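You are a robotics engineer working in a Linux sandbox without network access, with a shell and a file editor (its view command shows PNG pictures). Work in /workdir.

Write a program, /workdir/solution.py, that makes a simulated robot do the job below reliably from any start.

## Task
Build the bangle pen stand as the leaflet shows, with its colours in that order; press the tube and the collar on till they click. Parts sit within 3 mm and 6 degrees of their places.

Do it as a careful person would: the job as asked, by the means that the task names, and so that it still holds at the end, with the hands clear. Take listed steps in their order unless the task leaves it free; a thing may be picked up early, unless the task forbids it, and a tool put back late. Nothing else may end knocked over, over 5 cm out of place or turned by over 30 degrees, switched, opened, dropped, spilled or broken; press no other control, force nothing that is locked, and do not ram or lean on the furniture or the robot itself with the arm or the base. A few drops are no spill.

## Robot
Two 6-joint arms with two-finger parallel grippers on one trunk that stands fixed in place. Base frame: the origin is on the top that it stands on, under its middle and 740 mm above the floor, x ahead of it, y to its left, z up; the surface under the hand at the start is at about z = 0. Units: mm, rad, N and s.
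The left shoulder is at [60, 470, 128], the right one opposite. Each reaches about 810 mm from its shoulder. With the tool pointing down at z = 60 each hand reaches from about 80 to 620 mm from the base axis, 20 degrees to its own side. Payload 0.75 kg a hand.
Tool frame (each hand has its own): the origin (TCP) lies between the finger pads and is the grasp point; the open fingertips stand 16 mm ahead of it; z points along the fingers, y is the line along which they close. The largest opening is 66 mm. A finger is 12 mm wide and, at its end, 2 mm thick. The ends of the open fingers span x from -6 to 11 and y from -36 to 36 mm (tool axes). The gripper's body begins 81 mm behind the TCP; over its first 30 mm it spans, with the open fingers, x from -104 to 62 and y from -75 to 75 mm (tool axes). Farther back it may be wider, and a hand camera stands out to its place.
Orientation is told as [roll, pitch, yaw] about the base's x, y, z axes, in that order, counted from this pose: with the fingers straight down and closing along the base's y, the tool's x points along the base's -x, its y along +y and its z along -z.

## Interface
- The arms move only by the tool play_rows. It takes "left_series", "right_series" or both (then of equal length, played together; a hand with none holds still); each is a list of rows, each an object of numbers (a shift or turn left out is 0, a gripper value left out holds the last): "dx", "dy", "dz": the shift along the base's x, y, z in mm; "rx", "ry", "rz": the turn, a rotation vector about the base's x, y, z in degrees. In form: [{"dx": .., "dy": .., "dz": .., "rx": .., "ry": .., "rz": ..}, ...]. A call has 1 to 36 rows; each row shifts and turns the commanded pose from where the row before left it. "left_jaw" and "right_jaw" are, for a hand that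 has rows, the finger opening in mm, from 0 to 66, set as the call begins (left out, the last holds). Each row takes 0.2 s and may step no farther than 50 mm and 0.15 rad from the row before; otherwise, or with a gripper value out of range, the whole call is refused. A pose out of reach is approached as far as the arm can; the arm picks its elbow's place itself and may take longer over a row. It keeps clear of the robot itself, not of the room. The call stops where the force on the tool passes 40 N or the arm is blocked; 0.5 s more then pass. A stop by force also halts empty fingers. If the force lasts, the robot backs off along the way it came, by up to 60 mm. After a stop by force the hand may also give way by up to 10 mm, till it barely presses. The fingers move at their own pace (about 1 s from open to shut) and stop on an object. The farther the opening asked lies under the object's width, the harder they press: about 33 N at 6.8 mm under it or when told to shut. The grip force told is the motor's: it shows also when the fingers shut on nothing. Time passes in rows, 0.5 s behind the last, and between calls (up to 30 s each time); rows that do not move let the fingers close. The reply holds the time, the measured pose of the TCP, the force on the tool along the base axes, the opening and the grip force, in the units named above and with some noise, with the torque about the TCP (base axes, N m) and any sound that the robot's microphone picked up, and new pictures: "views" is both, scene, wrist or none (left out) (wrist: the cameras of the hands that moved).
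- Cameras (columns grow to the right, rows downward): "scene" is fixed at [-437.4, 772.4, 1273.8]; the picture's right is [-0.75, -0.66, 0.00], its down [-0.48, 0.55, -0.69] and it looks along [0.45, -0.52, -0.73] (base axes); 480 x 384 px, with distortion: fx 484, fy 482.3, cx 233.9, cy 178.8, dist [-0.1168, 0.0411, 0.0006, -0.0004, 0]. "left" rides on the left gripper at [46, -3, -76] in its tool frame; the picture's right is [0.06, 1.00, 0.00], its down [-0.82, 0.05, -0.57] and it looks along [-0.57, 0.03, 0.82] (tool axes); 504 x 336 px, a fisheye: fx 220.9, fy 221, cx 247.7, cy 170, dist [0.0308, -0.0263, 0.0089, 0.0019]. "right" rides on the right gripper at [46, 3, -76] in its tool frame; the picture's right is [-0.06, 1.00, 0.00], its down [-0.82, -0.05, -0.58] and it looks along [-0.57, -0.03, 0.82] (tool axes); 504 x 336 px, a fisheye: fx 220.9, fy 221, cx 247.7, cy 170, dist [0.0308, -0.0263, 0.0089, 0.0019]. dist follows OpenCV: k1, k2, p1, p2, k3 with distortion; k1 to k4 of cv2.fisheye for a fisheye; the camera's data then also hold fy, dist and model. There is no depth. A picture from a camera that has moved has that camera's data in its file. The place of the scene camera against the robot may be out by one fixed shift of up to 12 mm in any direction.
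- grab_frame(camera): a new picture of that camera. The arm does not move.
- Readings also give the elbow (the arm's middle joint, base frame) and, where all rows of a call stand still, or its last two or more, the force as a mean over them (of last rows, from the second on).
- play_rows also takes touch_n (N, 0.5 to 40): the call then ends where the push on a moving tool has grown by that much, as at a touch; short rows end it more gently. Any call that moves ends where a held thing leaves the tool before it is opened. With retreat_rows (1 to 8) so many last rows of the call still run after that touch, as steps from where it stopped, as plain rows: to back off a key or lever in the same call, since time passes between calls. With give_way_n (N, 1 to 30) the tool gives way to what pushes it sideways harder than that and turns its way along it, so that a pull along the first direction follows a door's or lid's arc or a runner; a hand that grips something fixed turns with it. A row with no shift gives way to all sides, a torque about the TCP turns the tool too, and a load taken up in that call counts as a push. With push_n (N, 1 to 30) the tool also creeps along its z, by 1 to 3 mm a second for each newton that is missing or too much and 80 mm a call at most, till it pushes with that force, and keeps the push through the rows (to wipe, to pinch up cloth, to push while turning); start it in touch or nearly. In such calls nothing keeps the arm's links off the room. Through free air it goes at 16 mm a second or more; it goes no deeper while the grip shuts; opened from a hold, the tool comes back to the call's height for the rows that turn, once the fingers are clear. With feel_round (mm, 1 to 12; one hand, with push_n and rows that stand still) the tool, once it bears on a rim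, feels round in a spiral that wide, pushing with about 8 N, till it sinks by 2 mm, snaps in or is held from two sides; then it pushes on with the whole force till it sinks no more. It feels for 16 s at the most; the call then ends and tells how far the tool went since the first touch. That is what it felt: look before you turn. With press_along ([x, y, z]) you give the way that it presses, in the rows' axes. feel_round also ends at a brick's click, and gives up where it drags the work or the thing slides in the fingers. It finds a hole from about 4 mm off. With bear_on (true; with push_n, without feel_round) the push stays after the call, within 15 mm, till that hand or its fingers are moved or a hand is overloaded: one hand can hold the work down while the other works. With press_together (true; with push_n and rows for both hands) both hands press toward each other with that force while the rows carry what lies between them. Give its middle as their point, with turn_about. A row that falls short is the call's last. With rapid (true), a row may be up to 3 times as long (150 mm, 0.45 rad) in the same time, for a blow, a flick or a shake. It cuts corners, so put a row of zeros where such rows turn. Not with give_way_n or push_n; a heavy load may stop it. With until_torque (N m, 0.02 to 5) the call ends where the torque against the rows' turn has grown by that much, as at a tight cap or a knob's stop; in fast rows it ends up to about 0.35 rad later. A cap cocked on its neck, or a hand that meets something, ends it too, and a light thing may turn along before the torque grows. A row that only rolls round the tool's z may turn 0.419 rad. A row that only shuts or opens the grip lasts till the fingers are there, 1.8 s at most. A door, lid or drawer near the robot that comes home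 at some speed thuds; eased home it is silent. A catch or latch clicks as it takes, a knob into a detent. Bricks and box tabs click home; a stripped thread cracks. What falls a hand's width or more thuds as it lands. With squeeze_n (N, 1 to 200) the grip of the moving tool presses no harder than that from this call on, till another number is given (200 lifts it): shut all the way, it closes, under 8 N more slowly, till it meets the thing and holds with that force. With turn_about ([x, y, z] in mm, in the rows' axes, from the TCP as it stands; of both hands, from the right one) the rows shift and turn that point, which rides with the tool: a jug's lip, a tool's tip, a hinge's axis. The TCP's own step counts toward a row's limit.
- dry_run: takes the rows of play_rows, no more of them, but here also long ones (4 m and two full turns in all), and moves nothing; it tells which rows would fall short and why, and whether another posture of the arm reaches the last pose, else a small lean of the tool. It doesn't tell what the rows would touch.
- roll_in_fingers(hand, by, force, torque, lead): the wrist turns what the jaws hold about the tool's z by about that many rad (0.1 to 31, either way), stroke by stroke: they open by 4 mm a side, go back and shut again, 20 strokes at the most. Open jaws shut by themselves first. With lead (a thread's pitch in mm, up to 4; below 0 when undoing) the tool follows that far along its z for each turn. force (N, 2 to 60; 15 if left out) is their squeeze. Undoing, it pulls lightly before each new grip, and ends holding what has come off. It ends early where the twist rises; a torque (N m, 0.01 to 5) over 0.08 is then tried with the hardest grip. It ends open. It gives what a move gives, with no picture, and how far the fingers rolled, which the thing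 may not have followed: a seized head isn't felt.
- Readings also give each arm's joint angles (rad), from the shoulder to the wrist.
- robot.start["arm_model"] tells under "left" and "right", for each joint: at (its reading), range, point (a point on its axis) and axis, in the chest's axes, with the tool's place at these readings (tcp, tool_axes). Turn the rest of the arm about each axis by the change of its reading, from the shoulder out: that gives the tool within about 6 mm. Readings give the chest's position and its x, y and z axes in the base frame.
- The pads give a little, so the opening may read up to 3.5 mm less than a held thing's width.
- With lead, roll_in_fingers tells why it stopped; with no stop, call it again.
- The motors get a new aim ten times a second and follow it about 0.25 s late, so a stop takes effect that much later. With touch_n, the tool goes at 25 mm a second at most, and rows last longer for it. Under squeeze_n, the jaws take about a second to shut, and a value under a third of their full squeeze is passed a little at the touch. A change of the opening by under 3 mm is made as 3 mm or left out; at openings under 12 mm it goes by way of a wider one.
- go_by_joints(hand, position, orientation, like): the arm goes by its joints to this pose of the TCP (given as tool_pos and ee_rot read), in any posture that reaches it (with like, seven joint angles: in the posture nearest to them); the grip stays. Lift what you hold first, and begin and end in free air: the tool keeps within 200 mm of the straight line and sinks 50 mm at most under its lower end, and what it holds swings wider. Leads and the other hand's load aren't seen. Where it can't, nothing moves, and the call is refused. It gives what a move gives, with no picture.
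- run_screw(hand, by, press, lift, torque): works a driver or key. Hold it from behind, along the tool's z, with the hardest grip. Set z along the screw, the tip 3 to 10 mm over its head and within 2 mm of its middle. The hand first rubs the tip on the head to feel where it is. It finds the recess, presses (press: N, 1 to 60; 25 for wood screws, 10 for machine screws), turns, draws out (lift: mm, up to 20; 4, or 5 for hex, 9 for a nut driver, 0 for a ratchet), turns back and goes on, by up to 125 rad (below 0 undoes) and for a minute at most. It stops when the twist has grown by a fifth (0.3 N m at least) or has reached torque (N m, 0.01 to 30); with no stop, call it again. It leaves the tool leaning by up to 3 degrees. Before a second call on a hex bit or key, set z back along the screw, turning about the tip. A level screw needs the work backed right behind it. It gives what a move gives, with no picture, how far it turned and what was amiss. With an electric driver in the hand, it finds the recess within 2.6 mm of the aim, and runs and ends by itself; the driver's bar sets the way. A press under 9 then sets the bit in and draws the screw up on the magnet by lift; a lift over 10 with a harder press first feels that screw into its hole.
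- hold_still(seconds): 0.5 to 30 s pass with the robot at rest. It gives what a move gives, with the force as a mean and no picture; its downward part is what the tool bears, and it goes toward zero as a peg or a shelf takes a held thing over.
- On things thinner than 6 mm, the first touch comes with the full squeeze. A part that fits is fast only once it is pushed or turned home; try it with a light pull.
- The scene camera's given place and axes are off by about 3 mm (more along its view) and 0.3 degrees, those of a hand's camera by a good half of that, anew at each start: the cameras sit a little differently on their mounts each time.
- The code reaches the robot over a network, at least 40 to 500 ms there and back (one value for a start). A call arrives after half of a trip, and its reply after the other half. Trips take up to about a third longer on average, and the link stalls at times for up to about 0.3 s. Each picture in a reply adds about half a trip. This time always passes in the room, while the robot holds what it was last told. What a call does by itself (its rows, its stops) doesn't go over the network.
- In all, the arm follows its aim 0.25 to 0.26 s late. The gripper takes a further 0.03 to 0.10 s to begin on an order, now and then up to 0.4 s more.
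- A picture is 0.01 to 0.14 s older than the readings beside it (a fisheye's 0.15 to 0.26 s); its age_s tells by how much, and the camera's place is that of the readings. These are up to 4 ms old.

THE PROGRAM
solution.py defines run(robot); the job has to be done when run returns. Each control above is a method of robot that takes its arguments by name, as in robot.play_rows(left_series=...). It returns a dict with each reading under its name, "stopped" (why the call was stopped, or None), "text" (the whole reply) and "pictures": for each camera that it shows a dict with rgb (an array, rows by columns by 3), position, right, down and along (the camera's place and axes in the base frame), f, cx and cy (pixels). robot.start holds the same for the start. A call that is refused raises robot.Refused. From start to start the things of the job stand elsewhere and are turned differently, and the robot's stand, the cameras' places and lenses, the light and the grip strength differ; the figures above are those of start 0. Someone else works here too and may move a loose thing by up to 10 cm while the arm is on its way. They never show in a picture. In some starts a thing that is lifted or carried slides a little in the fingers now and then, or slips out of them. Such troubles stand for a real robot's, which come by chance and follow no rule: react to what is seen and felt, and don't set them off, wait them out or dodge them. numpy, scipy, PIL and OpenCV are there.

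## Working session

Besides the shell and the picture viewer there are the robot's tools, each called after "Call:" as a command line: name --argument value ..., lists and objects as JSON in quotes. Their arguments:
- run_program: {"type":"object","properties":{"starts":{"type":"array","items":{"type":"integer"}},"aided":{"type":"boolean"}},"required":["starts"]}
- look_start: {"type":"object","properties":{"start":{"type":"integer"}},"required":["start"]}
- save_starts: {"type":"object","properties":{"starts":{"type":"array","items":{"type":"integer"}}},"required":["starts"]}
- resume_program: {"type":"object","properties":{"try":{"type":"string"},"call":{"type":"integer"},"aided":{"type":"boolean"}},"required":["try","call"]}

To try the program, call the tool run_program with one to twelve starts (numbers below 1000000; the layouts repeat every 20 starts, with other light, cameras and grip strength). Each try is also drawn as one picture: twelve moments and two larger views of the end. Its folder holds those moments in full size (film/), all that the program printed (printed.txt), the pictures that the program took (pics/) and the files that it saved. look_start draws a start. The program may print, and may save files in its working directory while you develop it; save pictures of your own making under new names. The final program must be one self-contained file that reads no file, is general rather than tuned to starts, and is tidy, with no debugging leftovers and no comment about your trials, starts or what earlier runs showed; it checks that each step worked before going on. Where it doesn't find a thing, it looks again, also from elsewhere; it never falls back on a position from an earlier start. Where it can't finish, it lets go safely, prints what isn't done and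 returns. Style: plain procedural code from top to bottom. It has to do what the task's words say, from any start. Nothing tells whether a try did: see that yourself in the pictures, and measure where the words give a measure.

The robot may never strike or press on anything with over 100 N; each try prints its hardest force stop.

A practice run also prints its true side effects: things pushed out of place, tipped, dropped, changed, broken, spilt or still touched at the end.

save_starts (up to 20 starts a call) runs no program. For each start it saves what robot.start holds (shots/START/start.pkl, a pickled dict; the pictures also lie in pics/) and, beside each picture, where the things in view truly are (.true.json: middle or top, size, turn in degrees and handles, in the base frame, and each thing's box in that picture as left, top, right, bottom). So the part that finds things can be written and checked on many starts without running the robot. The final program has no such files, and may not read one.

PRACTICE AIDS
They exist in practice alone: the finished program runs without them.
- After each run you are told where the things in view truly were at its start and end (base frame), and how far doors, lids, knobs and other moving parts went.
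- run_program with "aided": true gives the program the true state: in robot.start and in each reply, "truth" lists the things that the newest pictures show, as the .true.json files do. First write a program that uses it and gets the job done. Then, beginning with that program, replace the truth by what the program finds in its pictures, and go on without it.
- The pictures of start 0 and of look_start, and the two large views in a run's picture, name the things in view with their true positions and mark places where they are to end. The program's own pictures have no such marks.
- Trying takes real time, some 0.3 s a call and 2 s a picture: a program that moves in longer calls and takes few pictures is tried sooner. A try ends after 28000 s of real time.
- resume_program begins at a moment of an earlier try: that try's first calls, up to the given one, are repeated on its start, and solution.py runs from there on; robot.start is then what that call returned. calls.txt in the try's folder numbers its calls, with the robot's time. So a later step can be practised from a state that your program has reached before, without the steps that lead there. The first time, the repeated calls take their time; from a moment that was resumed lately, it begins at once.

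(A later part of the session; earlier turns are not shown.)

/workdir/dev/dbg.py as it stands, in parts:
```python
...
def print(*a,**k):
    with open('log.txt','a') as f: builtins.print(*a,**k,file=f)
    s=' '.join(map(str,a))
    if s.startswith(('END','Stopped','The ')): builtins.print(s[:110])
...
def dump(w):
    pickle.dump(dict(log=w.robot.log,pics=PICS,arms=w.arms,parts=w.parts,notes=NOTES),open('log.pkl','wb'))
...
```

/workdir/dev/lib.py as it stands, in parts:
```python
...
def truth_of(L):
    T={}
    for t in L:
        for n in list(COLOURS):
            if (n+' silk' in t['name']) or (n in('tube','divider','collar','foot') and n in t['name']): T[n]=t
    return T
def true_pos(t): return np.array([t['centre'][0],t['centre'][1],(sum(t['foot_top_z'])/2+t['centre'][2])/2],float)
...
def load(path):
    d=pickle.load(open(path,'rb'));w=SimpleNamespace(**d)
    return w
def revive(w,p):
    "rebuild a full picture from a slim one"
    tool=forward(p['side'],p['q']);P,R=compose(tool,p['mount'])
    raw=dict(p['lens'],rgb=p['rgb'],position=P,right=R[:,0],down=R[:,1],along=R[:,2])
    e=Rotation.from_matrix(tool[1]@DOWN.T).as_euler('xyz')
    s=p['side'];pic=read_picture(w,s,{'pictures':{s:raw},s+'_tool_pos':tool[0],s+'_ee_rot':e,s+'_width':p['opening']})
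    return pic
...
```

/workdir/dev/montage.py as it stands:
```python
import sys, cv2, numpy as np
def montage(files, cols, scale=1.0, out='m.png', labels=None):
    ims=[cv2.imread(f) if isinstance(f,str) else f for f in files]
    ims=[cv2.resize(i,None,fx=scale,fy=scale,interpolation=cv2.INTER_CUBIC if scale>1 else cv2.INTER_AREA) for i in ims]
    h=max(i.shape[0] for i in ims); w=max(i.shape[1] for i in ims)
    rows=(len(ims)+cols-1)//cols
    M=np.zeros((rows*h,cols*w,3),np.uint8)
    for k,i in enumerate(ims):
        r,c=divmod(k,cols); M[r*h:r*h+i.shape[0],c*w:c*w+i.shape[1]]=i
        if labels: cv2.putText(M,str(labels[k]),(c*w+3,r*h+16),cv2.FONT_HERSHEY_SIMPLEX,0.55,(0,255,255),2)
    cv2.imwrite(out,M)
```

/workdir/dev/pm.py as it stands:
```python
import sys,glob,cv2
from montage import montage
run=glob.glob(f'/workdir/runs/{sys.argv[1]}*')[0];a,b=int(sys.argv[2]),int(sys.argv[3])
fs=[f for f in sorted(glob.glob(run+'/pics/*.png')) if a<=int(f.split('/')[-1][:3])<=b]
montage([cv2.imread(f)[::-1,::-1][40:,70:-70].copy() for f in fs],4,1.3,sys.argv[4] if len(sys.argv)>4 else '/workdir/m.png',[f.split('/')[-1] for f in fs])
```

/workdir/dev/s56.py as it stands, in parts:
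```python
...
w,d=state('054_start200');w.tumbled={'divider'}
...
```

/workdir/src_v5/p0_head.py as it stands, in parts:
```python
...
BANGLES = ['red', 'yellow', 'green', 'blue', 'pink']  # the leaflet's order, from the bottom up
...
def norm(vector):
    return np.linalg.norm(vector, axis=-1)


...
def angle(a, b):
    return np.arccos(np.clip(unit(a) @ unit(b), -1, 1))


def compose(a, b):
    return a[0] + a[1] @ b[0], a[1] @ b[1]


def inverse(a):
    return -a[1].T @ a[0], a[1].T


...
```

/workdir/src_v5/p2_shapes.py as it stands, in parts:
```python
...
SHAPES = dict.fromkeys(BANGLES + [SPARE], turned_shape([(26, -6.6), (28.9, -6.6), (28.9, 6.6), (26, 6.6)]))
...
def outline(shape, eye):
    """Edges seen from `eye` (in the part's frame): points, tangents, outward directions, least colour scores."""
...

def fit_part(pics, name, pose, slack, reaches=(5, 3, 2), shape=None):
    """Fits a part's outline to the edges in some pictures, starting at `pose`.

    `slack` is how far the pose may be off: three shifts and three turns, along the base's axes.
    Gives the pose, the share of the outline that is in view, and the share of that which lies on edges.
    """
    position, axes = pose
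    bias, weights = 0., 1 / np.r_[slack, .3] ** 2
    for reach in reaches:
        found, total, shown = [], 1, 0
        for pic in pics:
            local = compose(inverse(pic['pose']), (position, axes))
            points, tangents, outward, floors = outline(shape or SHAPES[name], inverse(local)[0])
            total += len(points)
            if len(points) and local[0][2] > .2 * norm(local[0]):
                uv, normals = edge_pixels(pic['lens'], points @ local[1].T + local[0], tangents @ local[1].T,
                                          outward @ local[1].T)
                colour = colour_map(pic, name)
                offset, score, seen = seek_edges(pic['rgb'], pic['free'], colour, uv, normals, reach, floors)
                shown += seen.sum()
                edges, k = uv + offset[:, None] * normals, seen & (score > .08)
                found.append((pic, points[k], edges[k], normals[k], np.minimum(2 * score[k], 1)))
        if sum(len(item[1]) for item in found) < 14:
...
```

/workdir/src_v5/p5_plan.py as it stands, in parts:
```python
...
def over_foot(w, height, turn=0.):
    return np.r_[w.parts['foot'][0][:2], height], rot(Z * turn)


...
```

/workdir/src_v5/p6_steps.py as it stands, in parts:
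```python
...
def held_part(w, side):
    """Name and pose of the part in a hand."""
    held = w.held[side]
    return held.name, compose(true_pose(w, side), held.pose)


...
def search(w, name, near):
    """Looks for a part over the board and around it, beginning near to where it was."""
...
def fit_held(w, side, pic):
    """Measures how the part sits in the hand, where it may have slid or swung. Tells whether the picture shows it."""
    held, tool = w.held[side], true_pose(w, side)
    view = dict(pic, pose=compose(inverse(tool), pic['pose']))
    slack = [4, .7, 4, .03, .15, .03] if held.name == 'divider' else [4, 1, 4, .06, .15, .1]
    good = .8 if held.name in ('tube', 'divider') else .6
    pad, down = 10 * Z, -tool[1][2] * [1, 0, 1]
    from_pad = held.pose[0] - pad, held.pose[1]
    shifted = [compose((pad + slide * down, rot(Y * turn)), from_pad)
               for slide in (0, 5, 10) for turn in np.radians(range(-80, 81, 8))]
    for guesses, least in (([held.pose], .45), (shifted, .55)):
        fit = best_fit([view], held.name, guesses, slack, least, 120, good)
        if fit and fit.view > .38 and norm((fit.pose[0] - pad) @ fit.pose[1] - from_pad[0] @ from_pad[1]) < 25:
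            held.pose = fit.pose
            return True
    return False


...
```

```bash
cd /workdir && grep dry_run runs/063_start421/calls.txt | awk '{printf "%s:%s ", $1,$2}'; echo; ls runs/063_start421/pics | grep png | sed 's/.png//; s/_left/l/; s/_right/r/' | tr '\n' ' '; echo; ls runs/063_start427/pics | grep png | sed 's/.png//; s/_left/l/; s/_right/r/' | head -40 | tr '\n' ' '
```

```text
18:90.4 76:205.9 113:266.7 159:366.6 267:548.0 300:604.0 332:660.8 375:752.6 409:814.3 412:819.2 449:887.8 
000l 000r 000_scene 002l 004l 006l 008l 009l 011l 012l 015r 017r 019r 021r 022r 024r 025r 032l 034l 042l 045l 047r 050r 061r 065r 067r 074r 081r 083r 102l 104l 112l 114l 118l 124l 139l 144r 146r 153r 156r 160r 166r 167r 186r 190l 194r 196r 204r 206r 209r 215r 217r 220r 221r 224r 232r 234r 239r 246r 248r 251r 257r 260r 262r 266r 268r 273r 280r 282r 287r 293r 306r 310r 312r 319r 321r 324r 330r 340r 344l 347l 353l 355l 358l 364l 374l 378r 380r 387r 389r 392r 397r 398r 416r 419l 424r 426r 433r 435r 438r 446r 455r 459l 462l 464l 472l 474l 478l 484l 496l 501r 503r 509r 511r 516r 521r 528r 532l 
000l 000r 000_scene 002l 004l 006l 008l 009l 011l 012l 015r 017r 019r 021r 022r 024r 025r 032l 034l 042r 046l 049l 053l 055l 062l 065l 068r 070r 082r 086r 090r 097r 108r 110r 130l 132l 140l 142l 147l 154l 
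```

```bash
cd /workdir/dev && python3 pm.py 063_start421 144 239 && python3 -c "
import cv2
im=cv2.imread('/workdir/m.png'); print(im.shape); cv2.imwrite('/workdir/m.png',cv2.resize(im,None,fx=.8,fy=.8,interpolation=cv2.INTER_AREA))"
```

```text
(2310, 1892, 3)
```

View /workdir/m.png

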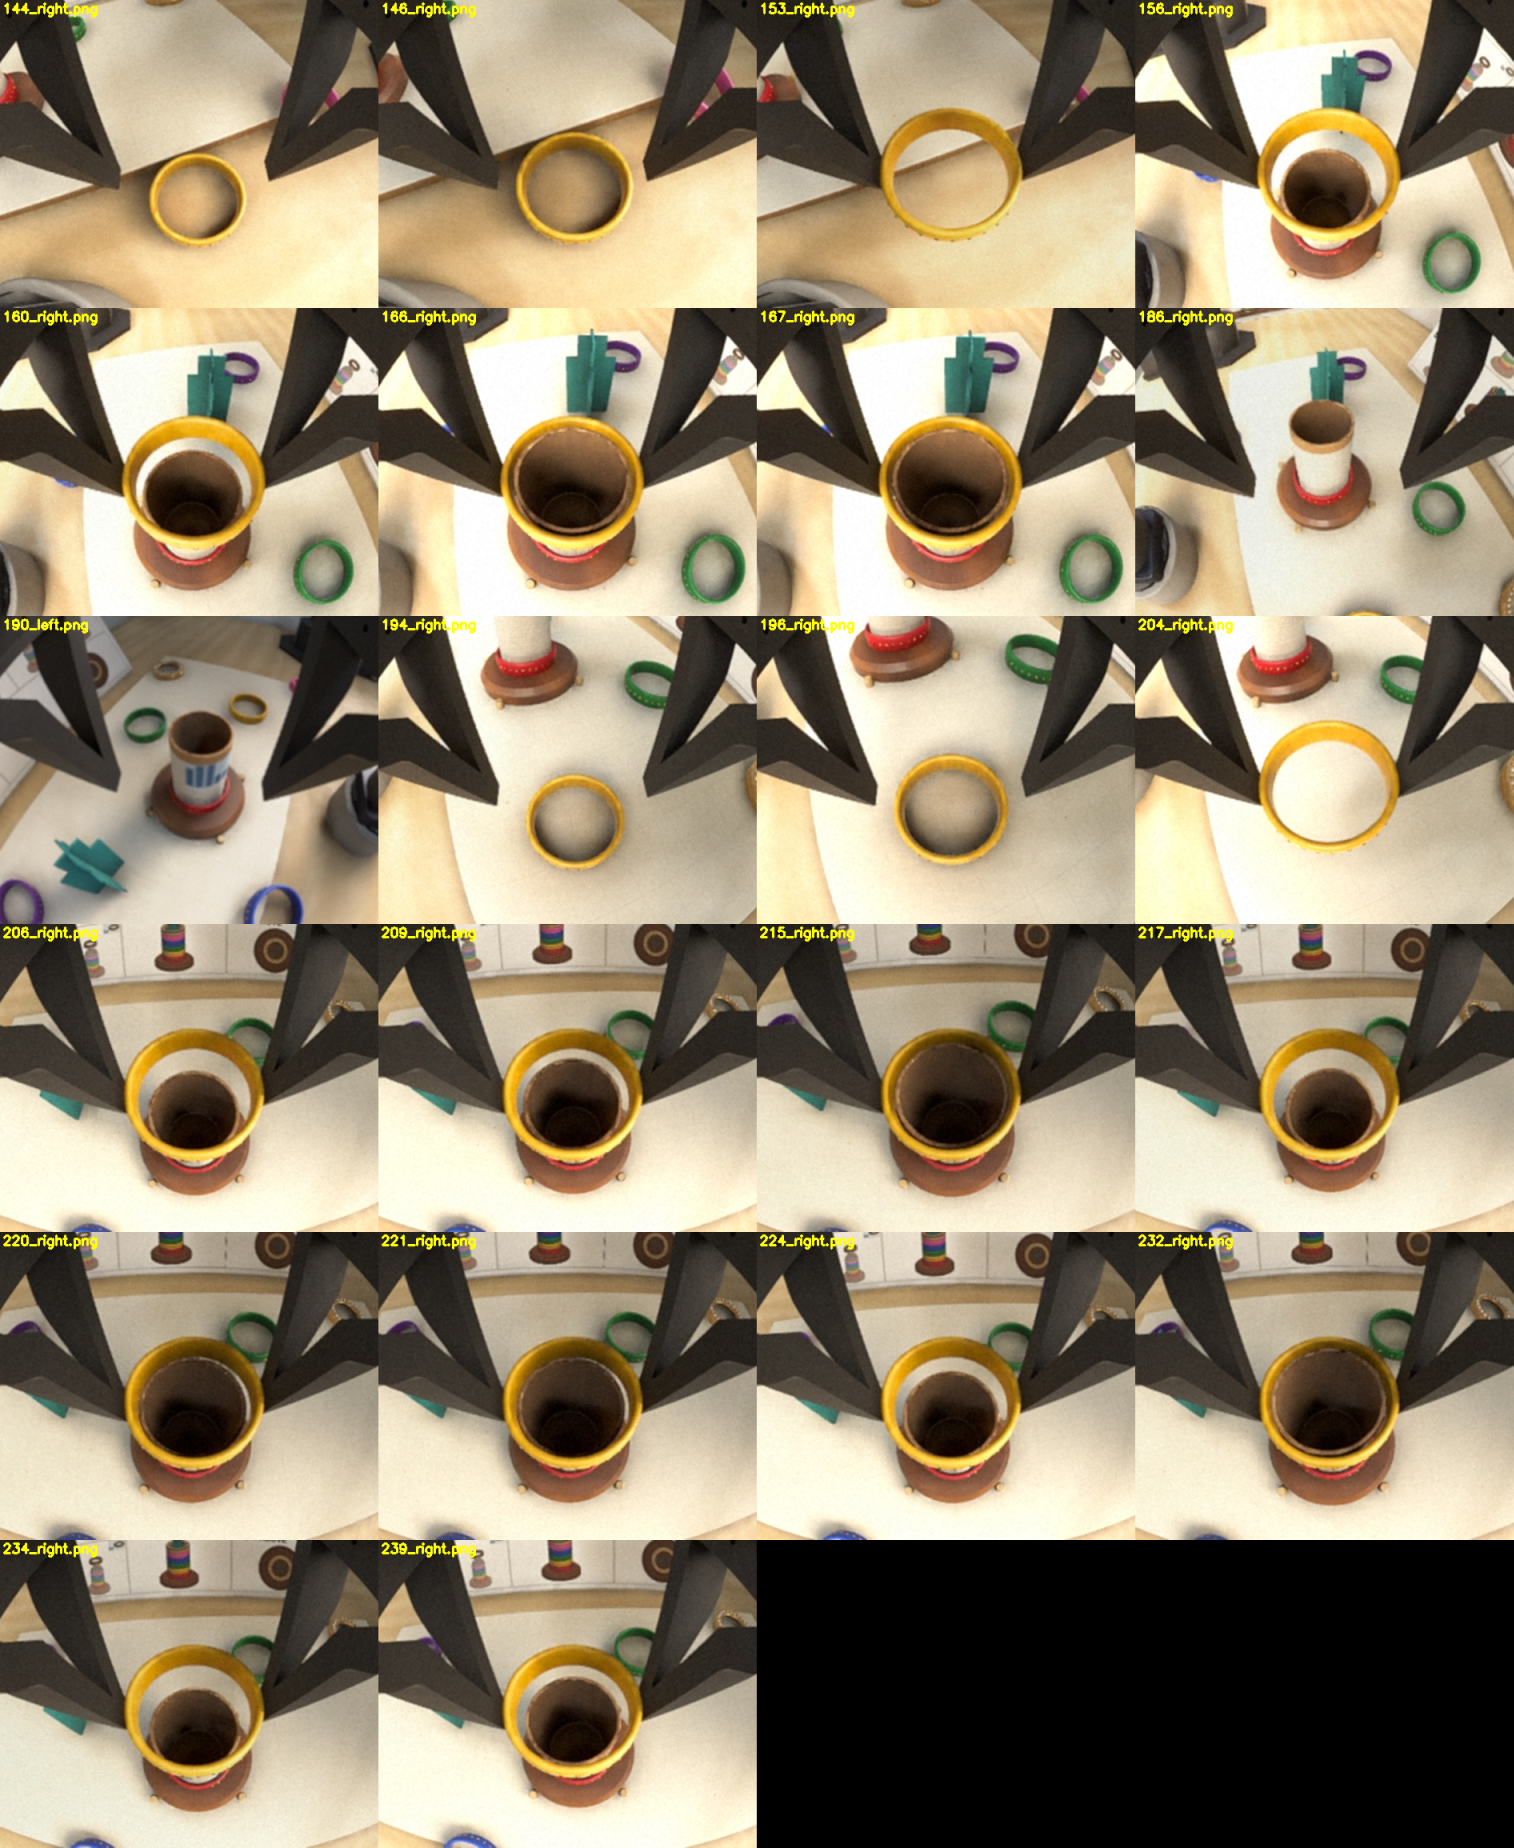

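```bash
cd /workdir && cat src/p*.py dev/dbg.py > solution.py
```

```text
(no output)
```

Call:
run_program --starts '[421,427]' --aided true

```text
start 421: the program ran to its end; ended at 896 s after 432 calls; force stops 0; side effects: none; picture: runs/064_start421/film.png
truly, at the start (base frame, mm): red silk bangle middle [203.0, 260.0, 20.0], turned -90.0 degrees; yellow silk bangle middle [71.0, -105.0, 8.0], turned -178.0 degrees; green silk bangle middle [307.0, -31.0, 20.0], turned -178.0 degrees; blue silk bangle middle [93.0, 134.0, 16.0], turned 162.0 degrees; pink silk bangle middle [99.0, -222.0, 16.0], turned -87.0 degrees; card divider middle [245.0, 156.0, 58.0], turned -101.0 degrees; card tube middle [356.0, 111.0, 37.0], turned 91.0 degrees; pearl collar middle [345.0, -175.0, 18.0], turned -105.0 degrees; purple silk bangle middle [313.0, 240.0, 20.0], turned -90.0 degrees; pen stand leaflet middle [529.0, 30.0, 133.0], turned -92.0 degrees; cream work board middle [243.0, 40.0, 10.0], turned -90.0 degrees; round foot middle [203.0, 40.0, 25.0], turned -90.0 degrees
truly, at the end (base frame, mm): red silk bangle middle [205.0, 41.0, 36.0], turned -120.0 degrees; yellow silk bangle middle [204.0, 41.0, 51.0], turned -87.0 degrees; green silk bangle middle [203.0, 40.0, 66.0], turned -158.0 degrees; blue silk bangle middle [204.0, 40.0, 81.0], turned 171.0 degrees; pink silk bangle middle [203.0, 41.0, 96.0], turned -129.0 degrees; card divider middle [204.0, 42.0, 84.0], turned -179.0 degrees; card tube middle [203.0, 41.0, 70.0], turned 84.0 degrees; pearl collar middle [203.0, 41.0, 110.0], turned -85.0 degrees; purple silk bangle middle [313.0, 240.0, 20.0], turned -90.0 degrees; round foot middle [203.0, 41.0, 25.0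], turned -91.0 degrees; cream work board middle [243.0, 40.0, 10.0], turned -90.0 degrees; thin bangle middle [256.0, 720.0, 18.0], turned -90.0 degrees; pen stand leaflet middle [529.0, 30.0, 133.0], turned -92.0 degrees; bangle rest middle [158.0, 720.0, 8.0], turned -90.0 degrees
The pen stand is built.
END calls 432 t 895.5 built 9 MB 301 cpu 116

start 427: the program ran to its end; ended at 685 s after 343 calls; force stops 0; side effects: none; picture: runs/064_start427/film.png
truly, at the start (base frame, mm): red silk bangle middle [323.0, 149.0, 20.0], turned -14.0 degrees; yellow silk bangle middle [230.0, -181.0, 20.0], turned -172.0 degrees; green silk bangle middle [467.0, -191.0, 20.0], turned -74.0 degrees; blue silk bangle middle [208.0, 63.0, 20.0], turned -132.0 degrees; pink silk bangle middle [211.0, -295.0, 20.0], turned -28.0 degrees; card divider middle [403.0, -94.0, 58.0], turned 2.0 degrees; card tube middle [420.0, 7.0, 37.0], turned -172.0 degrees; pearl collar middle [456.0, -284.0, 18.0], turned 97.0 degrees; round foot middle [303.0, -60.0, 25.0], turned -90.0 degrees; cream work board middle [343.0, -60.0, 10.0], turned -90.0 degrees; purple silk bangle middle [413.0, 140.0, 20.0], turned -90.0 degrees; pen stand leaflet middle [614.0, -142.0, 133.0], turned -90.0 degrees
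truly, at the end (base frame, mm): red silk bangle middle [304.0, -60.0, 36.0], turned -34.0 degrees; yellow silk bangle middle [303.0, -59.0, 51.0], turned -152.0 degrees; green silk bangle middle [303.0, -59.0, 66.0], turned -175.0 degrees; blue silk bangle middle [303.0, -60.0, 81.0], turned -141.0 degrees; pink silk bangle middle [303.0, -60.0, 96.0], turned -16.0 degrees; card divider middle [303.0, -61.0, 84.0], turned 0.0 degrees; card tube middle [303.0, -60.0, 70.0], turned 51.0 degrees; pearl collar middle [303.0, -60.0, 110.0], turned 26.0 degrees; purple silk bangle middle [413.0, 140.0, 20.0], turned -90.0 degrees; thin bangle middle [356.0, 620.0, 18.0], turned -90.0 degrees; bangle rest middle [258.0, 620.0, 8.0], turned -90.0 degrees; round foot middle [303.0, -60.0, 25.0], turned -90.0 degrees; cream work board middle [343.0, -60.0, 10.0], turned -90.0 degrees; pen stand leaflet middle [614.0, -142.0, 133.0], turned -90.0 degrees
The pen stand is built.
END calls 343 t 685.2 built 9 MB 299 cpu 62
```

```bash
cd /workdir && cat src/p*.py > solution.py; grep "held\|XX" runs/064_start421/log.txt | grep -v "tube\|divider" | sed 's/\.0\b//g; s/  */ /g; s/, -\?[0-9]*, \[[0-9, ]*\])$//' | cut -c1-150; grep -n "tube" runs/064_start427/log.txt | head -5 | cut -c1-200
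```

```text
 [87] held l red [ 0. 1.2 11.7] ax[ 0.5 -0.2 -57.3] m0.88 v0.85 | rel [ 0.3 217.7 72.2] ax[-0.1 0.6 57.3] w 57.8 ([203, 258, 72], 1
 [89] held l red [ 0.4 0.8 11.9] ax[ 0.2 -0. -57.3] m0.73 v0.85 | rel [ -2.1 -0.6 138.1] ax[ 0.7 -0.3 57.3] w 57.8 ([201, 40, 138], 1
 [92] held l red [ 0.4 0.9 11.9] ax[ 0.2 -0.4 -57.3] m0.70 v0.84 | rel [ 0.3 0.1 128. ] ax[ 0.2 -0.8 57.3] w 57.8 ([203, 41, 128], 1
 [99] held l red [1.1 0.8 5.4] ax[ 6. 0.1 -57. ] m0.59 v0.79 | rel [ -0.1 -0.3 114.4] ax[-1.2 5. 57.1] w 57.8 ([203, 40, 108], 1
 [126] held r yellow [-0.5 -0.5 11.1] ax[ -0.4 -0.2 -57.3] m0.81 v0.85 | rel [-132.2 -142.7 61. ] ax[ 1. -0.4 57.3] w 58.1 ([71, -103, 61], 1
 [128] held r yellow [ 0.1 -0.7 11.4] ax[ -0.7 -0.1 -57.3] m0.62 v0.85 | rel [ 2.1 -2.3 138.9] ax[-0.6 0.6 57.3] w 57.8 ([206, 38, 138], 0
 [132] held r yellow [-0.1 -0.4 11.6] ax[ -0.4 -0.3 -57.3] m0.68 v0.86 | rel [ -0.1 0. 129.3] ax[-0.6 0.3 57.3] w 57.8 ([203, 40, 129], 0
 XX measure_held the yellow is not to be seen in the hand
 [172] held r yellow [ 0.3 -0.8 12.7] ax[ 0.2 0.1 -57.3] m0.79 v0.86 | rel [ 22.1 -202.3 71.9] ax[-0.8 -0.3 57.3] w 57.5 ([226, -162, 71], 1
 [174] held r yellow [ 0.4 -0.8 12.5] ax[ -0.4 -0.3 -57.3] m0.63 v0.86 | rel [ 3. -0.7 140.6] ax[ 0.1 0.8 57.3] w 57.5 ([206, 39, 140], 0
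 [177] held r yellow [ 0.2 -0.7 12.6] ax[ 0. -0.3 -57.3] m0.63 v0.87 | rel [ -0.6 -0.7 128. ] ax[ 0.3 0.8 57.3] w 57.5 ([203, 39, 128], 1
 XX measure_held the yellow is not to be seen in the hand
 [216] held r yellow [-0.6 -0.5 11.6] ax[ -0. 0.3 -57.3] m0.80 v0.83 | rel [ 20.2 -240.5 70. ] ax[-0.7 -0.5 57.3] w 57.1 ([224, -200, 69], 1
 [218] held r yellow [-0. -0.6 11.5] ax[ -0.4 -0.5 -57.3] m0.63 v0.85 | rel [ 2.3 -1.9 140.1] ax[ 1. 0.4 57.3] w 57.1 ([206, 38, 139], 1
 [221] held r yellow [ 0.1 -0.5 11.5] ax[ -0.5 0.2 -57.3] m0.63 v0.84 | rel [ -0.7 -1.2 127.6] ax[ 0.4 1.2 57.3] w 57.1 ([203, 39, 127], 1
 [228] held r yellow [ 0.3 -0.6 11.5] ax[ -1.2 0.2 -57.3] m0.48 v0.84 | rel [ 0.1 -1.2 107.9] ax[ 0.5 1.6 57.3] w 57.1 ([203, 39, 107], 1
 [252] held r green [-0. -0.6 12.6] ax[ -0. 0. -57.3] m0.88 v0.86 | rel [103.7 -69.6 73.6] ax[-0.4 0. 57.3] w 57.1 ([307, -29, 73], 0
 [254] held r green [ 0.2 -0.6 13.1] ax[ -0. -0. -57.3] m0.73 v0.85 | rel [ -1.6 1.5 138.9] ax[-0. 0.1 57.3] w 57.1 ([202, 41, 139], 0
 [256] held r green [-0.1 -0.7 13.1] ax[ 0. -0.2 -57.3] m0.75 v0.86 | rel [ 1.6 0.3 130.6] ax[ 0.3 0.1 57.3] w 57.1 ([205, 40, 130], 0
 [263] held r green [-0.2 -0.9 13. ] ax[ -0. 0.3 -57.3] m0.61 v0.84 | rel [ 0.8 0.5 109.5] ax[-0.2 0.3 57.3] w 57.1 ([204, 41, 109], 0
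 [287] held l blue [-0.6 1.1 11.4] ax[ 0.6 0.6 -57.3] m0.64 v0.84 | rel [-108.8 93.4 68.2] ax[-18. 0.4 54.4] w 57.5 ([93, 133, 68], 18
 [289] held l blue [-1.4 1.1 11.3] ax[ 0.1 0.5 -57.3] m0.72 v0.83 | rel [ 1.9 -1.9 140.2] ax[-0. -0.9 57.3] w 57.5 ([205, 39, 140], 0
 [292] held l blue [-1. 1.2 11. ] ax[ -0. 0.7 -57.3] m0.68 v0.83 | rel [ 0.7 0.8 131. ] ax[ 0.5 -0.9 57.3] w 57.5 ([204, 41, 130], 0
 [299] held l blue [-1.1 1. 11.3] ax[ 0.6 -0.2 -57.3] m0.56 v0.82 | rel [ 0.2 0.1 108.7] ax[-0.7 -0.5 57.3] w 57.5 ([203, 40, 109], 0
 [321] held r pink [ 0.6 -0.6 12.4] ax[ 0.2 0.4 -57.3] m0.84 v0.85 | rel [-105.1 -260.5 66.9] ax[-16.4 -6.3 54.5] w 57.5 ([99, -220, 66], 18
 [323] held r pink [ 0.3 -0.9 12.3] ax[ 0. 0. -57.3] m0.73 v0.86 | rel [ 2.2 -1. 144.2] ax[ 0.6 0.1 57.3] w 57.5 ([205, 39, 144], 1
 [328] held r pink [ 0. -0.6 12.3] ax[ 0.2 -0.2 -57.3] m0.65 v0.86 | rel [ 0.7 -0. 126.4] ax[ 1.2 0.2 57.3] w 57.5 ([204, 40, 126], 1
 XX measure_held the pink is not to be seen in the hand
 [393] held r collar [-0.3 -0.7 12.8] ax[ 1.1 0.6 -57.3] m0.69 v0.89 | rel [ 142.9 -215.3 71. ] ax[-1.2 -0.4 57.3] w 58.1 ([347, -174, 70], 0
 [395] held r collar [-0.1 -0.5 12.1] ax[ -0.5 0.4 -57.3] m0.84 v0.89 | rel [ 1.8 1. 152. ] ax[ 1.1 1.6 57.3] w 58.1 ([205, 41, 151], 1
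 [399] held r collar [-0.2 -0.7 12.7] ax[ 0.3 0.3 -57.3] m0.75 v0.88 | rel [ -0.1 -0. 126.5] ax[-0.1 -0.7 57.3] w 58.1 ([203, 40, 126], 1
 [404] held r collar [-0.2 -0.7 12.8] ax[ -0.5 0.1 -57.3] m0.66 v0.88 | rel [ 0.6 1.2 111.3] ax[ 0.3 -0.5 57.3] w 58.1 ([204, 41, 111], 0
18:{'foot': array([302.6, -57.7,  25.1]), 'red': array([321.3, 152.1,  19.5]), 'yellow': array([ 230.6, -179.1,   19.5]), 'green': array([ 467.3, -187.7,   19.5]), 'blue': array([206.8,  65.3,  19.7])
19:== checkpoint tube call 17 t 80.4
20:  reach left tube lean 90
23:  [20] refit tube ('[418.8  11.1  36.7] ax[-53.9 -19.5  -0.2]', array([-1.2,  1. , -0.1]), 0.87, 0.99) ([420.0, 7.0, 37.0], 90, -172.0, [12.0, 61.0])
26:  [22] refit tube ('[418.8  11.   36.9] ax[-53.9 -19.6  -0.2]', array([-1.2,  0.9,  0. ]), 0.84, 0.99) ([420.0, 7.0, 37.0], 90, -172.0, [12.0, 61.0])
```

```bash
cd /workdir && ls runs/*/log.pkl | wc -l; ls runs/*/log.pkl | cut -d/ -f2 | cut -d_ -f1 | uniq -c | tr '\n' ' '; echo; head -30 dev/s44.py | cut -c1-220; grep -ln "def fat\|def unslim\|def rebuild" dev/*.py
```

```text
115
      1 003       3 004       1 005       1 006      12 007       1 008       1 009       1 015       1 016       1 017       1 018       6 019       1 020       4 021       1 022       4 023       4 024       1 026       6 027       6 028       6 029       4 030       4 031       4 032       6 033       4 039       6 040       3 043       6 047       4 048       1 050       1 051       1 052       1 053       1 054       1 055       1 056       1 057       1 058       2 064 
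# least gaps along the commanded paths of long moves (hand and held part against the other parts, true places)
from lib import *
import re
def dense(name,pose):
    r,h=SIZES[name];return np.vstack([circle(r,z,24)[0] for z in np.linspace(-h,h,5)])@pose[1].T+pose[0]
tot=0
for d in sorted(sum((glob.glob(f'/workdir/runs/{a}*/log.pkl') for a in sys.argv[1:]),[])):
    w=load(d);L=open(d[:-3]+'txt').read();by={p.get('n'):p for p in w.pics}
    ck=[(int(n),t) for t,n in re.findall(r'checkpoint (\w+) call (\d+)',L)]
    notes={x[1]:x for x in w.notes};T={};held={};out=[]
    for n,k,kw,r in w.log:
        if k!='play_rows': continue
        s='right' if 'right_series' in kw else 'left';rows=kw[s+'_series']
        V=np.array([[x.get(a,0) for a in('dx','dy','dz','rx','ry','rz')] for x in rows])
        if norm(V[:,:2]).sum()>60 and 'foot' in T:
            P,R=read_pose(r,s);poses=[(P,R)]
            for v in V[::-1]:
                for _ in range(3): P=P-v[:3]/3;R=rot(-np.radians(v[3:])/3)@R;poses.append((P,R))
            ps=np.array([p[0] for p in poses]);ps=np.array([ps[max(i-3,0):i+4].mean(0) for i in range(len(ps))])
            best=(99,)
            for i,(p,(_,R)) in enumerate(zip(ps,poses)):
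                q=joints_for(s,(p,R))
                if q is None: continue
                tp=true_pose(w,s,q);pts=body_points(tp,WIDE if r[s+'_width']>30 else NARROW);h=held.get(s)
                if h: pts=np.vstack([pts,dense(h[0],compose(tp,h[1]))])
                for name,t in T.items():
                    if name in [x[0] for x in held.values()]: continue
                    ax=np.eye(3) if t['tilt']<45 else lying(np.radians(t['yaw']))
                    if t['tilt']>45: g=norm(pts-t['centre']).min()-42
                    else: g=gap_to(pts,name,(np.array(t['centre']),ax))
```

```bash
cd /workdir && cat dev/lib.py | cut -c1-220
```

```text
import sys,pickle,glob,time,os
src=''.join(open(f).read() for f in sorted(glob.glob('/workdir/src/p*.py')))
open('/tmp/lib_src.py','w').write(src)
exec(compile(src,'/tmp/lib_src.py','exec'))
from montage import montage
np.set_printoptions(precision=2,suppress=True,linewidth=190)
def truth_of(L):
    T={}
    for t in L:
        for n in list(COLOURS):
            if (n+' silk' in t['name']) or (n in('tube','divider','collar','foot') and n in t['name']): T[n]=t
    return T
def true_pos(t): return np.array([t['centre'][0],t['centre'][1],(sum(t['foot_top_z'])/2+t['centre'][2])/2],float)
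def draw(pic,items,scale=2,crop=None):
    im=cv2.resize(np.ascontiguousarray(pic['rgb'][:,:,::-1].astype(np.uint8)),None,fx=scale,fy=scale,interpolation=cv2.INTER_CUBIC)
    for it in items:
        name,pose=it[:2];col=it[2] if len(it)>2 else (0,255,0)
        sh=SHAPES[name] if isinstance(name,str) else name
        P=outline(sh,compose(inverse(pose),pic['pose'])[0])[0]
        for u in pixels(pic,P@pose[1].T+pose[0]): cv2.circle(im,tuple(np.round(((u+.5)*scale-.5)*16).astype(int)),10,col,-1,cv2.LINE_AA,4)
    if crop is not None:
        u=(pixels(pic,crop[0])*scale).astype(int);r=int(crop[1]*scale)
        im=np.pad(im,((r+400,r+400),(r+400,r+400),(0,0)))[u[1]+400:u[1]+400+2*r,u[0]+400:u[0]+400+2*r]
    return im[::-1,::-1].copy()
def load(path):
    d=pickle.load(open(path,'rb'));w=SimpleNamespace(**d)
    return w
def revive(w,p):
    "rebuild a full picture from a slim one"
    tool=forward(p['side'],p['q']);P,R=compose(tool,p['mount'])
    raw=dict(p['lens'],rgb=p['rgb'],position=P,right=R[:,0],down=R[:,1],along=R[:,2])
    e=Rotation.from_matrix(tool[1]@DOWN.T).as_euler('xyz')
    s=p['side'];pic=read_picture(w,s,{'pictures':{s:raw},s+'_tool_pos':tool[0],s+'_ee_rot':e,s+'_width':p['opening']})
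    return pic
def crop(pic,centre,r,scale,pts=(),cols=((0,255,0),(0,0,255),(255,0,0),(0,255,255))):
    u=pixels(pic,centre).round().astype(int)
    im=np.pad(pic['rgb'][:,:,::-1].astype(np.uint8),((200,200),(200,200),(0,0)))[u[1]+200-r:u[1]+200+r,u[0]+200-r:u[0]+200+r]
    im=cv2.resize(np.ascontiguousarray(im),None,fx=scale,fy=scale,interpolation=cv2.INTER_CUBIC)
    for P,c in zip(pts,cols):
        for v in pixels(pic,P): cv2.circle(im,tuple(np.round(((v-u+r+.5)*scale-.5)*16).astype(int)),18,c,-1,cv2.LINE_AA,4)
    return im[::-1,::-1].copy()
```

```bash
cd /workdir && python3 - <<'EOF'
p='src/p2_shapes.py'; s=open(p).read()
s=s.replace('''def fit_part(pics, name, pose, slack''','''def behind_mouth(tube, points):
    """Which of some points the mouth of the tube hides. Its pose and the points are given in the camera's frame."""
    eye, points = inverse(tube)[0], (points - tube[0]) @ tube[1]
    crossing = eye + (points - eye) * ((42 - eye[2]) / (points[:, 2:] - eye[2]))
    return (points[:, 2] < 42) & (norm(crossing[:, :2]) < 25.5)


def fit_part(pics, name, pose, slack''')
s=s.replace('''            points, tangents, outward, floors = outline(shape or SHAPES[name], inverse(local)[0])
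            total += len(points)
''','''            columns = outline(shape or SHAPES[name], inverse(local)[0])
            if 'tube' in pic:
                keep = ~behind_mouth(pic['tube'], columns[0] @ local[1].T + local[0])
                columns = [column[keep] for column in columns]
            points, tangents, outward, floors = columns
            total += len(points)
''')
open(p,'w').write(s)
p='src/p6_steps.py'; s=open(p).read()
s=s.replace('''    slack = [4, .7, 4, .03, .15, .03] if''','''    if held.name in BANGLES and 'tube' in w.built:
        view['tube'] = compose(inverse(pic['pose']), w.parts['tube'])
    slack = [4, .7, 4, .03, .15, .03] if''')
open(p,'w').write(s)
EOF
cat > dev/s50.py <<'EOF'
# held bangle at insertion: with and without the tube's occlusion
from lib import *
from multiprocessing import Pool
def one(d):
    w=load(d);out=[];by={p.get('n'):p for p in w.pics};ns=sorted(n for n in by if n)
    T={}
    tr={}
    for n,k,kw,r in w.log:
        T=dict(T,**truth_of(r.get('truth') or []));tr[n]=T
    for note in w.notes:
        if note[0]!='held' or note[3] not in BANGLES: continue
        _,n,_,name,hp,P=note[:6]
        if not (120<P[0][2]<134 and norm(P[0][:2]-w.parts['foot'][0][:2])<6): continue
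        m=next((x for x in ns if x>n),None)
        if m is None or name not in tr[m]: continue
        pic=revive(w,by[m]);s=pic['side'];w.arms[s].q=pic['q'];row=[d.split('/')[-2],m,name]
        for built in (['foot'],['foot','tube']):
            w.built=built;w.parts['tube']=over_foot(w,70);w.held={s:SimpleNamespace(name=name,pose=hp)}
            best=[];f0=globals()['best_fit']
            def bf(*a,**k):
                r=f0(*a,**k);best.append(r);return r
            globals()['best_fit']=bf;ok=fit_held(w,s,pic);globals()['best_fit']=f0
            Q=held_part(w,s)[1]
            row+=[ok,best[-1].match if best[-1] else 0,Q[0][2]-true_pos(tr[m][name])[2],abs(np.degrees(angle(Q[1][:,2],Z))-min(tr[m][name]['tilt'],180-tr[m][name]['tilt']))]
        out.append(row)
    return out
if __name__=='__main__':
    ds=sorted(sum((glob.glob(f'/workdir/runs/{a}*/log.pkl') for a in sys.argv[1:]),[]))
    R=sum(Pool(4).map(one,ds),[]);pickle.dump(R,open('/tmp/s50.pkl','wb'))
    A=np.array([r[3:] for r in R],float);print(len(A))
    for k,t in((0,'old'),(4,'new')):
        a=A[:,k:k+4];g=a[a[:,0]>0];print(t,'fail',int((a[:,0]==0).sum()),'match pct',np.percentile(g[:,1],[0,5,25,50]),'dz>3',int((abs(g[:,2])>3).sum()),'tilt>4',int((g[:,3]>4).sum()))
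    for r in R:
        if not r[7] or abs(r[9])>3 or r[10]>4 or r[8]<.58: print(r[:3],np.array(r[3:],float))
EOF
cd dev && time python3 s50.py 064 048 047 043 040 039 033 032 031 030 029 028 2>&1 | tail -40
```

```text
multiprocessing.pool.RemoteTraceback: 
"""
Traceback (most recent call last):
  File "/workdir/dev/s50.py", line 16, in one
    pic=revive(w,by[m]);s=pic['side'];w.arms[s].q=pic['q'];row=[d.split('/')[-2],m,name]
  File "/workdir/dev/lib.py", line 33, in revive
    s=p['side'];pic=read_picture(w,s,{'pictures':{s:raw},s+'_tool_pos':tool[0],s+'_ee_rot':e,s+'_width':p['opening']})
                    ~~~~~~~~~~~~^^^^^^^^^^^^^^^^^^^^^^^^^^^^^^^^^^^^^^^^^^^^^^^^^^^^^^^^^^^^^^^^^^^^^^^^^^^^^^^^^^^^^^
  File "/tmp/lib_src.py", line 211, in read_picture
    pic['white'] = white_of(pic['rgb'][free > 0], w.arms[side].white)
                                                  ^^^^^^^^^^^^^^^^^^
AttributeError: 'types.SimpleNamespace' object has no attribute 'white'
"""

The above exception was the direct cause of the following exception:

Traceback (most recent call last):
  File "/workdir/dev/s50.py", line 29, in <module>
    R=sum(Pool(4).map(one,ds),[]);pickle.dump(R,open('/tmp/s50.pkl','wb'))
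          ~~~~~~~~~~~^^^^^^^^
AttributeError: 'types.SimpleNamespace' object has no attribute 'white'
real	0m4.634s
user	0m5.392s
sys	0m1.357s
```

```bash
cd /workdir/dev && sed -i "s/    w=load(d);out=\[\];/    w=load(d);[setattr(a,'white',getattr(a,'white',None)) for a in w.arms.values()];out=[];/" s50.py && time python3 s50.py 064 048 047 043 040 039 033 032 031 030 029 028 2>&1 | tail -30 | cut -c1-150
```

```text
multiprocessing.pool.RemoteTraceback: 
"""
Traceback (most recent call last):
  File "/workdir/dev/s50.py", line 24, in one
    row+=[ok,best[-1].match if best[-1] else 0,Q[0][2]-true_pos(tr[m][name])[2],abs(np.degrees(angle(Q[1][:,2],Z))-min(tr[m][name]['tilt'],180-tr[m][n
                               ~~~~^^^^
IndexError: list index out of range
"""

The above exception was the direct cause of the following exception:

Traceback (most recent call last):
  File "/workdir/dev/s50.py", line 29, in <module>
    R=sum(Pool(4).map(one,ds),[]);pickle.dump(R,open('/tmp/s50.pkl','wb'))
          ~~~~~~~~~~~^^^^^^^^
IndexError: list index out of range
real	0m8.435s
user	0m14.167s
sys	0m0.786s
```

```bash
cd /workdir/dev && sed -i "s/globals()\['best_fit'\]/lib.best_fit/g; s/^from lib import \*/import lib\nfrom lib import */" s50.py && time python3 s50.py 064 048 047 043 040 039 033 032 031 030 029 028 2>&1 | tail -30 | cut -c1-150
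```

```text
243
old fail 1 match pct [0.46 0.51 0.56 0.6 ] dz>3 30 tilt>4 34
new fail 0 match pct [0.61 0.66 0.74 0.79] dz>3 1 tilt>4 2
['028_start129', 138, 'yellow'] [ 1.    0.63  1.13 10.73  1.    0.69 -0.4   4.48]
['033_start164', 249, 'pink'] [ 1.    0.66  0.19  8.72  1.    0.95 -0.36  5.53]
['043_start225', 154, 'yellow'] [ 1.    0.66 -1.52  4.76  1.    0.74 -3.09  0.6 ]
real	2m31.508s
user	4m52.005s
sys	0m2.929s
```

```bash
cd /workdir/dev && cat > s51.py <<'EOF'
import glob,re,sys,numpy as np
np.set_printoptions(precision=2,suppress=True)
R={}
for f in sorted(sum((glob.glob(f'/workdir/runs/{a}*/log.txt') for a in sys.argv[1:]),[])):
    for l in open(f):
        m=re.search(r'\[(\d+)\] held . (\w+) .* m([\d.]+) v([\d.]+) \| rel \[(.*?)\] ax\[(.*?)\] w \S+ \(\[(.*?)\], (\d+)',l)
        if not m: continue
        rel=np.array(m[5].split(),float);ax=np.array(m[6].split(),float);t=np.array(m[7].split(','),float);tilt=min(int(m[8]),180-int(m[8]))
        if np.hypot(*rel[:2])>8: continue
        name=m[2] if m[2] in('tube','divider','collar') else 'ring'
        low=t[2]<{'tube':82,'divider':160,'collar':120,'ring':121}[name]
        R.setdefault((name,bool(low)),[]).append((float(m[3]),rel[2]-t[2],np.hypot(*ax[:2])-tilt,f.split('/')[-2],m[1]))
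for k,v in sorted(R.items()):
    A=np.array([x[:3] for x in v]);print(k,len(A),'match',np.percentile(A[:,0],[0,5,50]),'dz',np.percentile(A[:,1],[0,5,50,95,100]),'tilt',np.percentile(A[:,2],[0,50,95,100]))
EOF
python3 s51.py 064 048 047 043 040 039 033; python3 pm.py 063_start427 32 55; python3 -c "
import cv2
im=cv2.imread('/workdir/m.png'); cv2.imwrite('/workdir/m.png',cv2.resize(im,None,fx=.7,fy=.7,interpolation=cv2.INTER_AREA))"
```

```text
('collar', False) 60 match [0.74 0.75 0.84] dz [-0.5   0.19  1.    2.    2.2 ] tilt [-0.8   0.05  1.21  1.65]
('collar', True) 30 match [0.6  0.62 0.71] dz [-0.7  -0.3   0.6   1.25  1.5 ] tilt [-0.8   0.22  0.69  0.81]
('divider', False) 59 match [0.78 0.81 0.95] dz [-2.4  -2.21  0.2   2.93  5.  ] tilt [-1.9   0.    0.83  1.12]
('divider', True) 31 match [0.59 0.7  0.82] dz [-4.3  -2.4   1.3   4.25  4.7 ] tilt [-1.5   0.23  1.18  1.6 ]
('ring', False) 310 match [0.6  0.63 0.8 ] dz [-0.8 -0.4  0.5  1.4  1.8] tilt [-2.24  0.1   0.81  2.77]
('ring', True) 151 match [0.48 0.53 0.6 ] dz [-2.  -1.3  0.5  4.6  8.3] tilt [-8.86  0.44  5.24 19.34]
('tube', False) 59 match [0.88 0.9  0.95] dz [-1.   -0.61  0.2   1.01  1.4 ] tilt [-0.9   0.14  0.5   0.72]
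('tube', True) 31 match [0.84 0.87 0.96] dz [-1.7  -0.75  0.4   1.    1.3 ] tilt [-0.86 -0.12  0.63  0.76]
```

View /workdir/m.png

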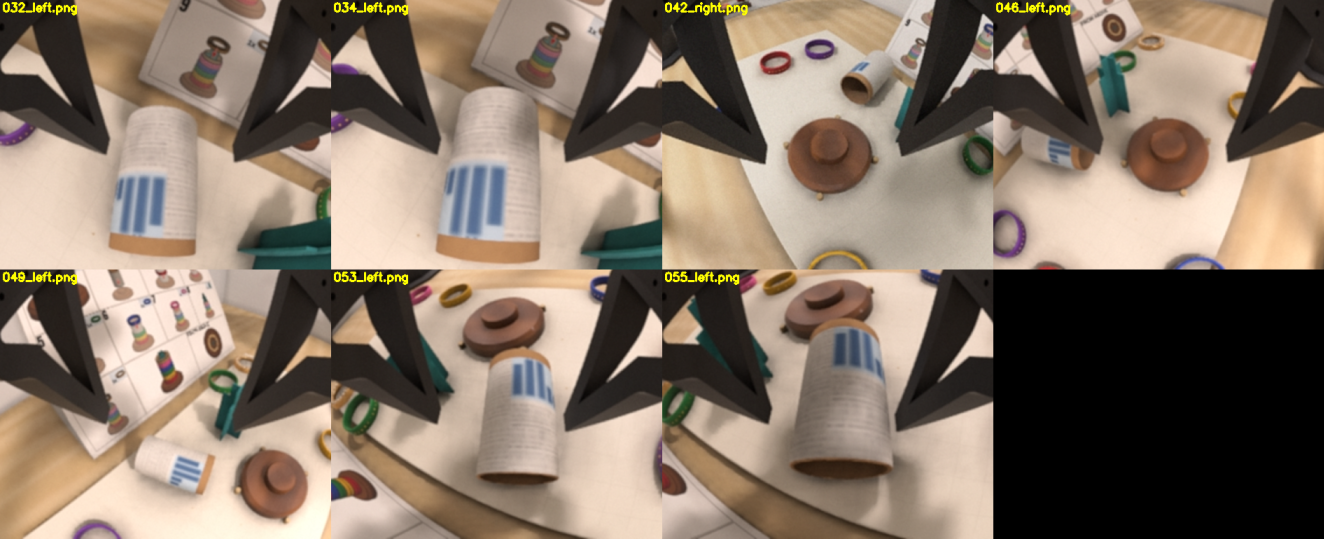

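```bash
cd /workdir && sed -n 18,32p runs/063_start427/calls.txt | awk '{printf "%s:%s ", $1,$2}'; grep -n "glide\|closed" runs/064_start427/log.txt | head -3; python3 - <<'EOF'
import pickle
d=pickle.load(open('/workdir/runs/064_start427/log.pkl','rb'))
for n,k,kw,r in d['log'][21:30]:
    print(n,r['left_tool_pos'],r['left_wrist_force'],[round(sum(x.get(a,0) for x in kw['left_series']),1) for a in('dx','dy','dz')],r['left_width'])
EOF
cat > solution.py <<'EOF'
def run(robot):
    r = robot.start
    print([l for l in r['text'].splitlines() if not l.startswith(('right', 'chest', 'left_el', 'left joints'))], r['stopped'])
EOF
```

```text
18:91.1 19:96.4 20:97.3 21:99.4 22:100.2 23:102.1 24:103.6 25:105.9 26:111.2 27:114.0 28:114.9 29:118.5 30:122.6 31:123.4 32:126.5 29:   [24] glide 25.5 [ 1.6 -1.1 25.5]
60:   [42] glide -1.8 [ 0.5  0.  -1.8]
62:   closed [43] tcp [431.7  16.8  38.2] lag [ -2.4   1.5 -11.9] F [-3.3, 5.5, 1.2] w 45.7 7.8
22 [431.3, 12.7, 60.8] [7.5, -9.7, -0.9] [0, 0, 0] 66.0
23 [431.1, 10.4, 61.6] [3.4, -3.6, 0.3] [-1.3, -1.9, -6.0] 66.0
24 [431.2, 10.2, 63.2] [10.0, -12.1, -1.2] [-0.5, -0.3, 9.2] 66.0
25 [432.1, 8.4, 154.9] [-10.0, 11.0, -4.0] [2.9, 1.6, 77.8] 66.0
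26 [300.4, 358.8, 230.8] [5.6, -3.4, 2.3] [-135.5, 354.5, 70.3] 66.0Traceback (most recent call last):
  File "<stdin>", line 4, in <module>
KeyError: 'left_series'
```

Call:
resume_program --try "063_start427" --call 26

```text
start 427: the program ran to its end; ended at 111 s after 0 calls; force stops 0; side effects: none; picture: runs/065_start427/film.png
truly, at the start (base frame, mm): red silk bangle middle [323.0, 149.0, 20.0], turned -14.0 degrees; yellow silk bangle middle [230.0, -181.0, 20.0], turned -172.0 degrees; green silk bangle middle [467.0, -191.0, 20.0], turned -74.0 degrees; blue silk bangle middle [208.0, 63.0, 20.0], turned -132.0 degrees; pink silk bangle middle [211.0, -295.0, 20.0], turned -28.0 degrees; card divider middle [403.0, -94.0, 58.0], turned 2.0 degrees; card tube middle [420.0, 7.0, 37.0], turned -172.0 degrees; pearl collar middle [456.0, -284.0, 18.0], turned 97.0 degrees; round foot middle [303.0, -60.0, 25.0], turned -90.0 degrees; cream work board middle [343.0, -60.0, 10.0], turned -90.0 degrees; purple silk bangle middle [413.0, 140.0, 20.0], turned -90.0 degrees; pen stand leaflet middle [614.0, -142.0, 133.0], turned -90.0 degrees
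truly, at the end (base frame, mm): red silk bangle middle [323.0, 149.0, 20.0], turned -14.0 degrees; yellow silk bangle middle [230.0, -181.0, 20.0], turned -172.0 degrees; green silk bangle middle [467.0, -191.0, 20.0], turned -74.0 degrees; blue silk bangle middle [208.0, 63.0, 20.0], turned -132.0 degrees; pink silk bangle middle [211.0, -295.0, 20.0], turned -28.0 degrees; card divider middle [403.0, -94.0, 58.0], turned 2.0 degrees; card tube middle [420.0, 7.0, 37.0], turned -172.0 degrees; pearl collar middle [456.0, -284.0, 18.0], turned 97.0 degrees; purple silk bangle middle [413.0, 140.0, 20.0], turned -90.0 degrees; thin bangle middle [258.0, 620.0, 18.0], turned -90.0 degrees; thin bangle middle [356.0, 620.0, 18.0], turned -90.0 degrees; bangle rest middle [258.0, 620.0, 8.0], turned -90.0 degrees; round foot middle [303.0, -60.0, 25.0], turned -90.0 degrees; cream work board middle [343.0, -60.0, 10.0], turned -90.0 degrees; pen stand leaflet middle [614.0, -142.0, 133.0], turned -90.0 degrees; hanging ring middle [308.0, 725.0, 4.0], turned -90.0 degrees
['clock: 111.2', 'left_tool_pos: [300.3, 359.3, 231.4]', 'left_ee_rot: [0.002, -0.005, -0.394]', 'left_wrist_force: [4.7, -3.2, 2.5]', 'left_torque: [-0.11, -0.04, 0.0]', 'left_width: 66.0', 'left_grip_force: 0.0', 'left_joint angles: [0.433, -0.314, 0.0, 1.888, -0.003, 1.564, 0.038]', 'head pan, tilt: [-0.265, 0.894]'] None
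```

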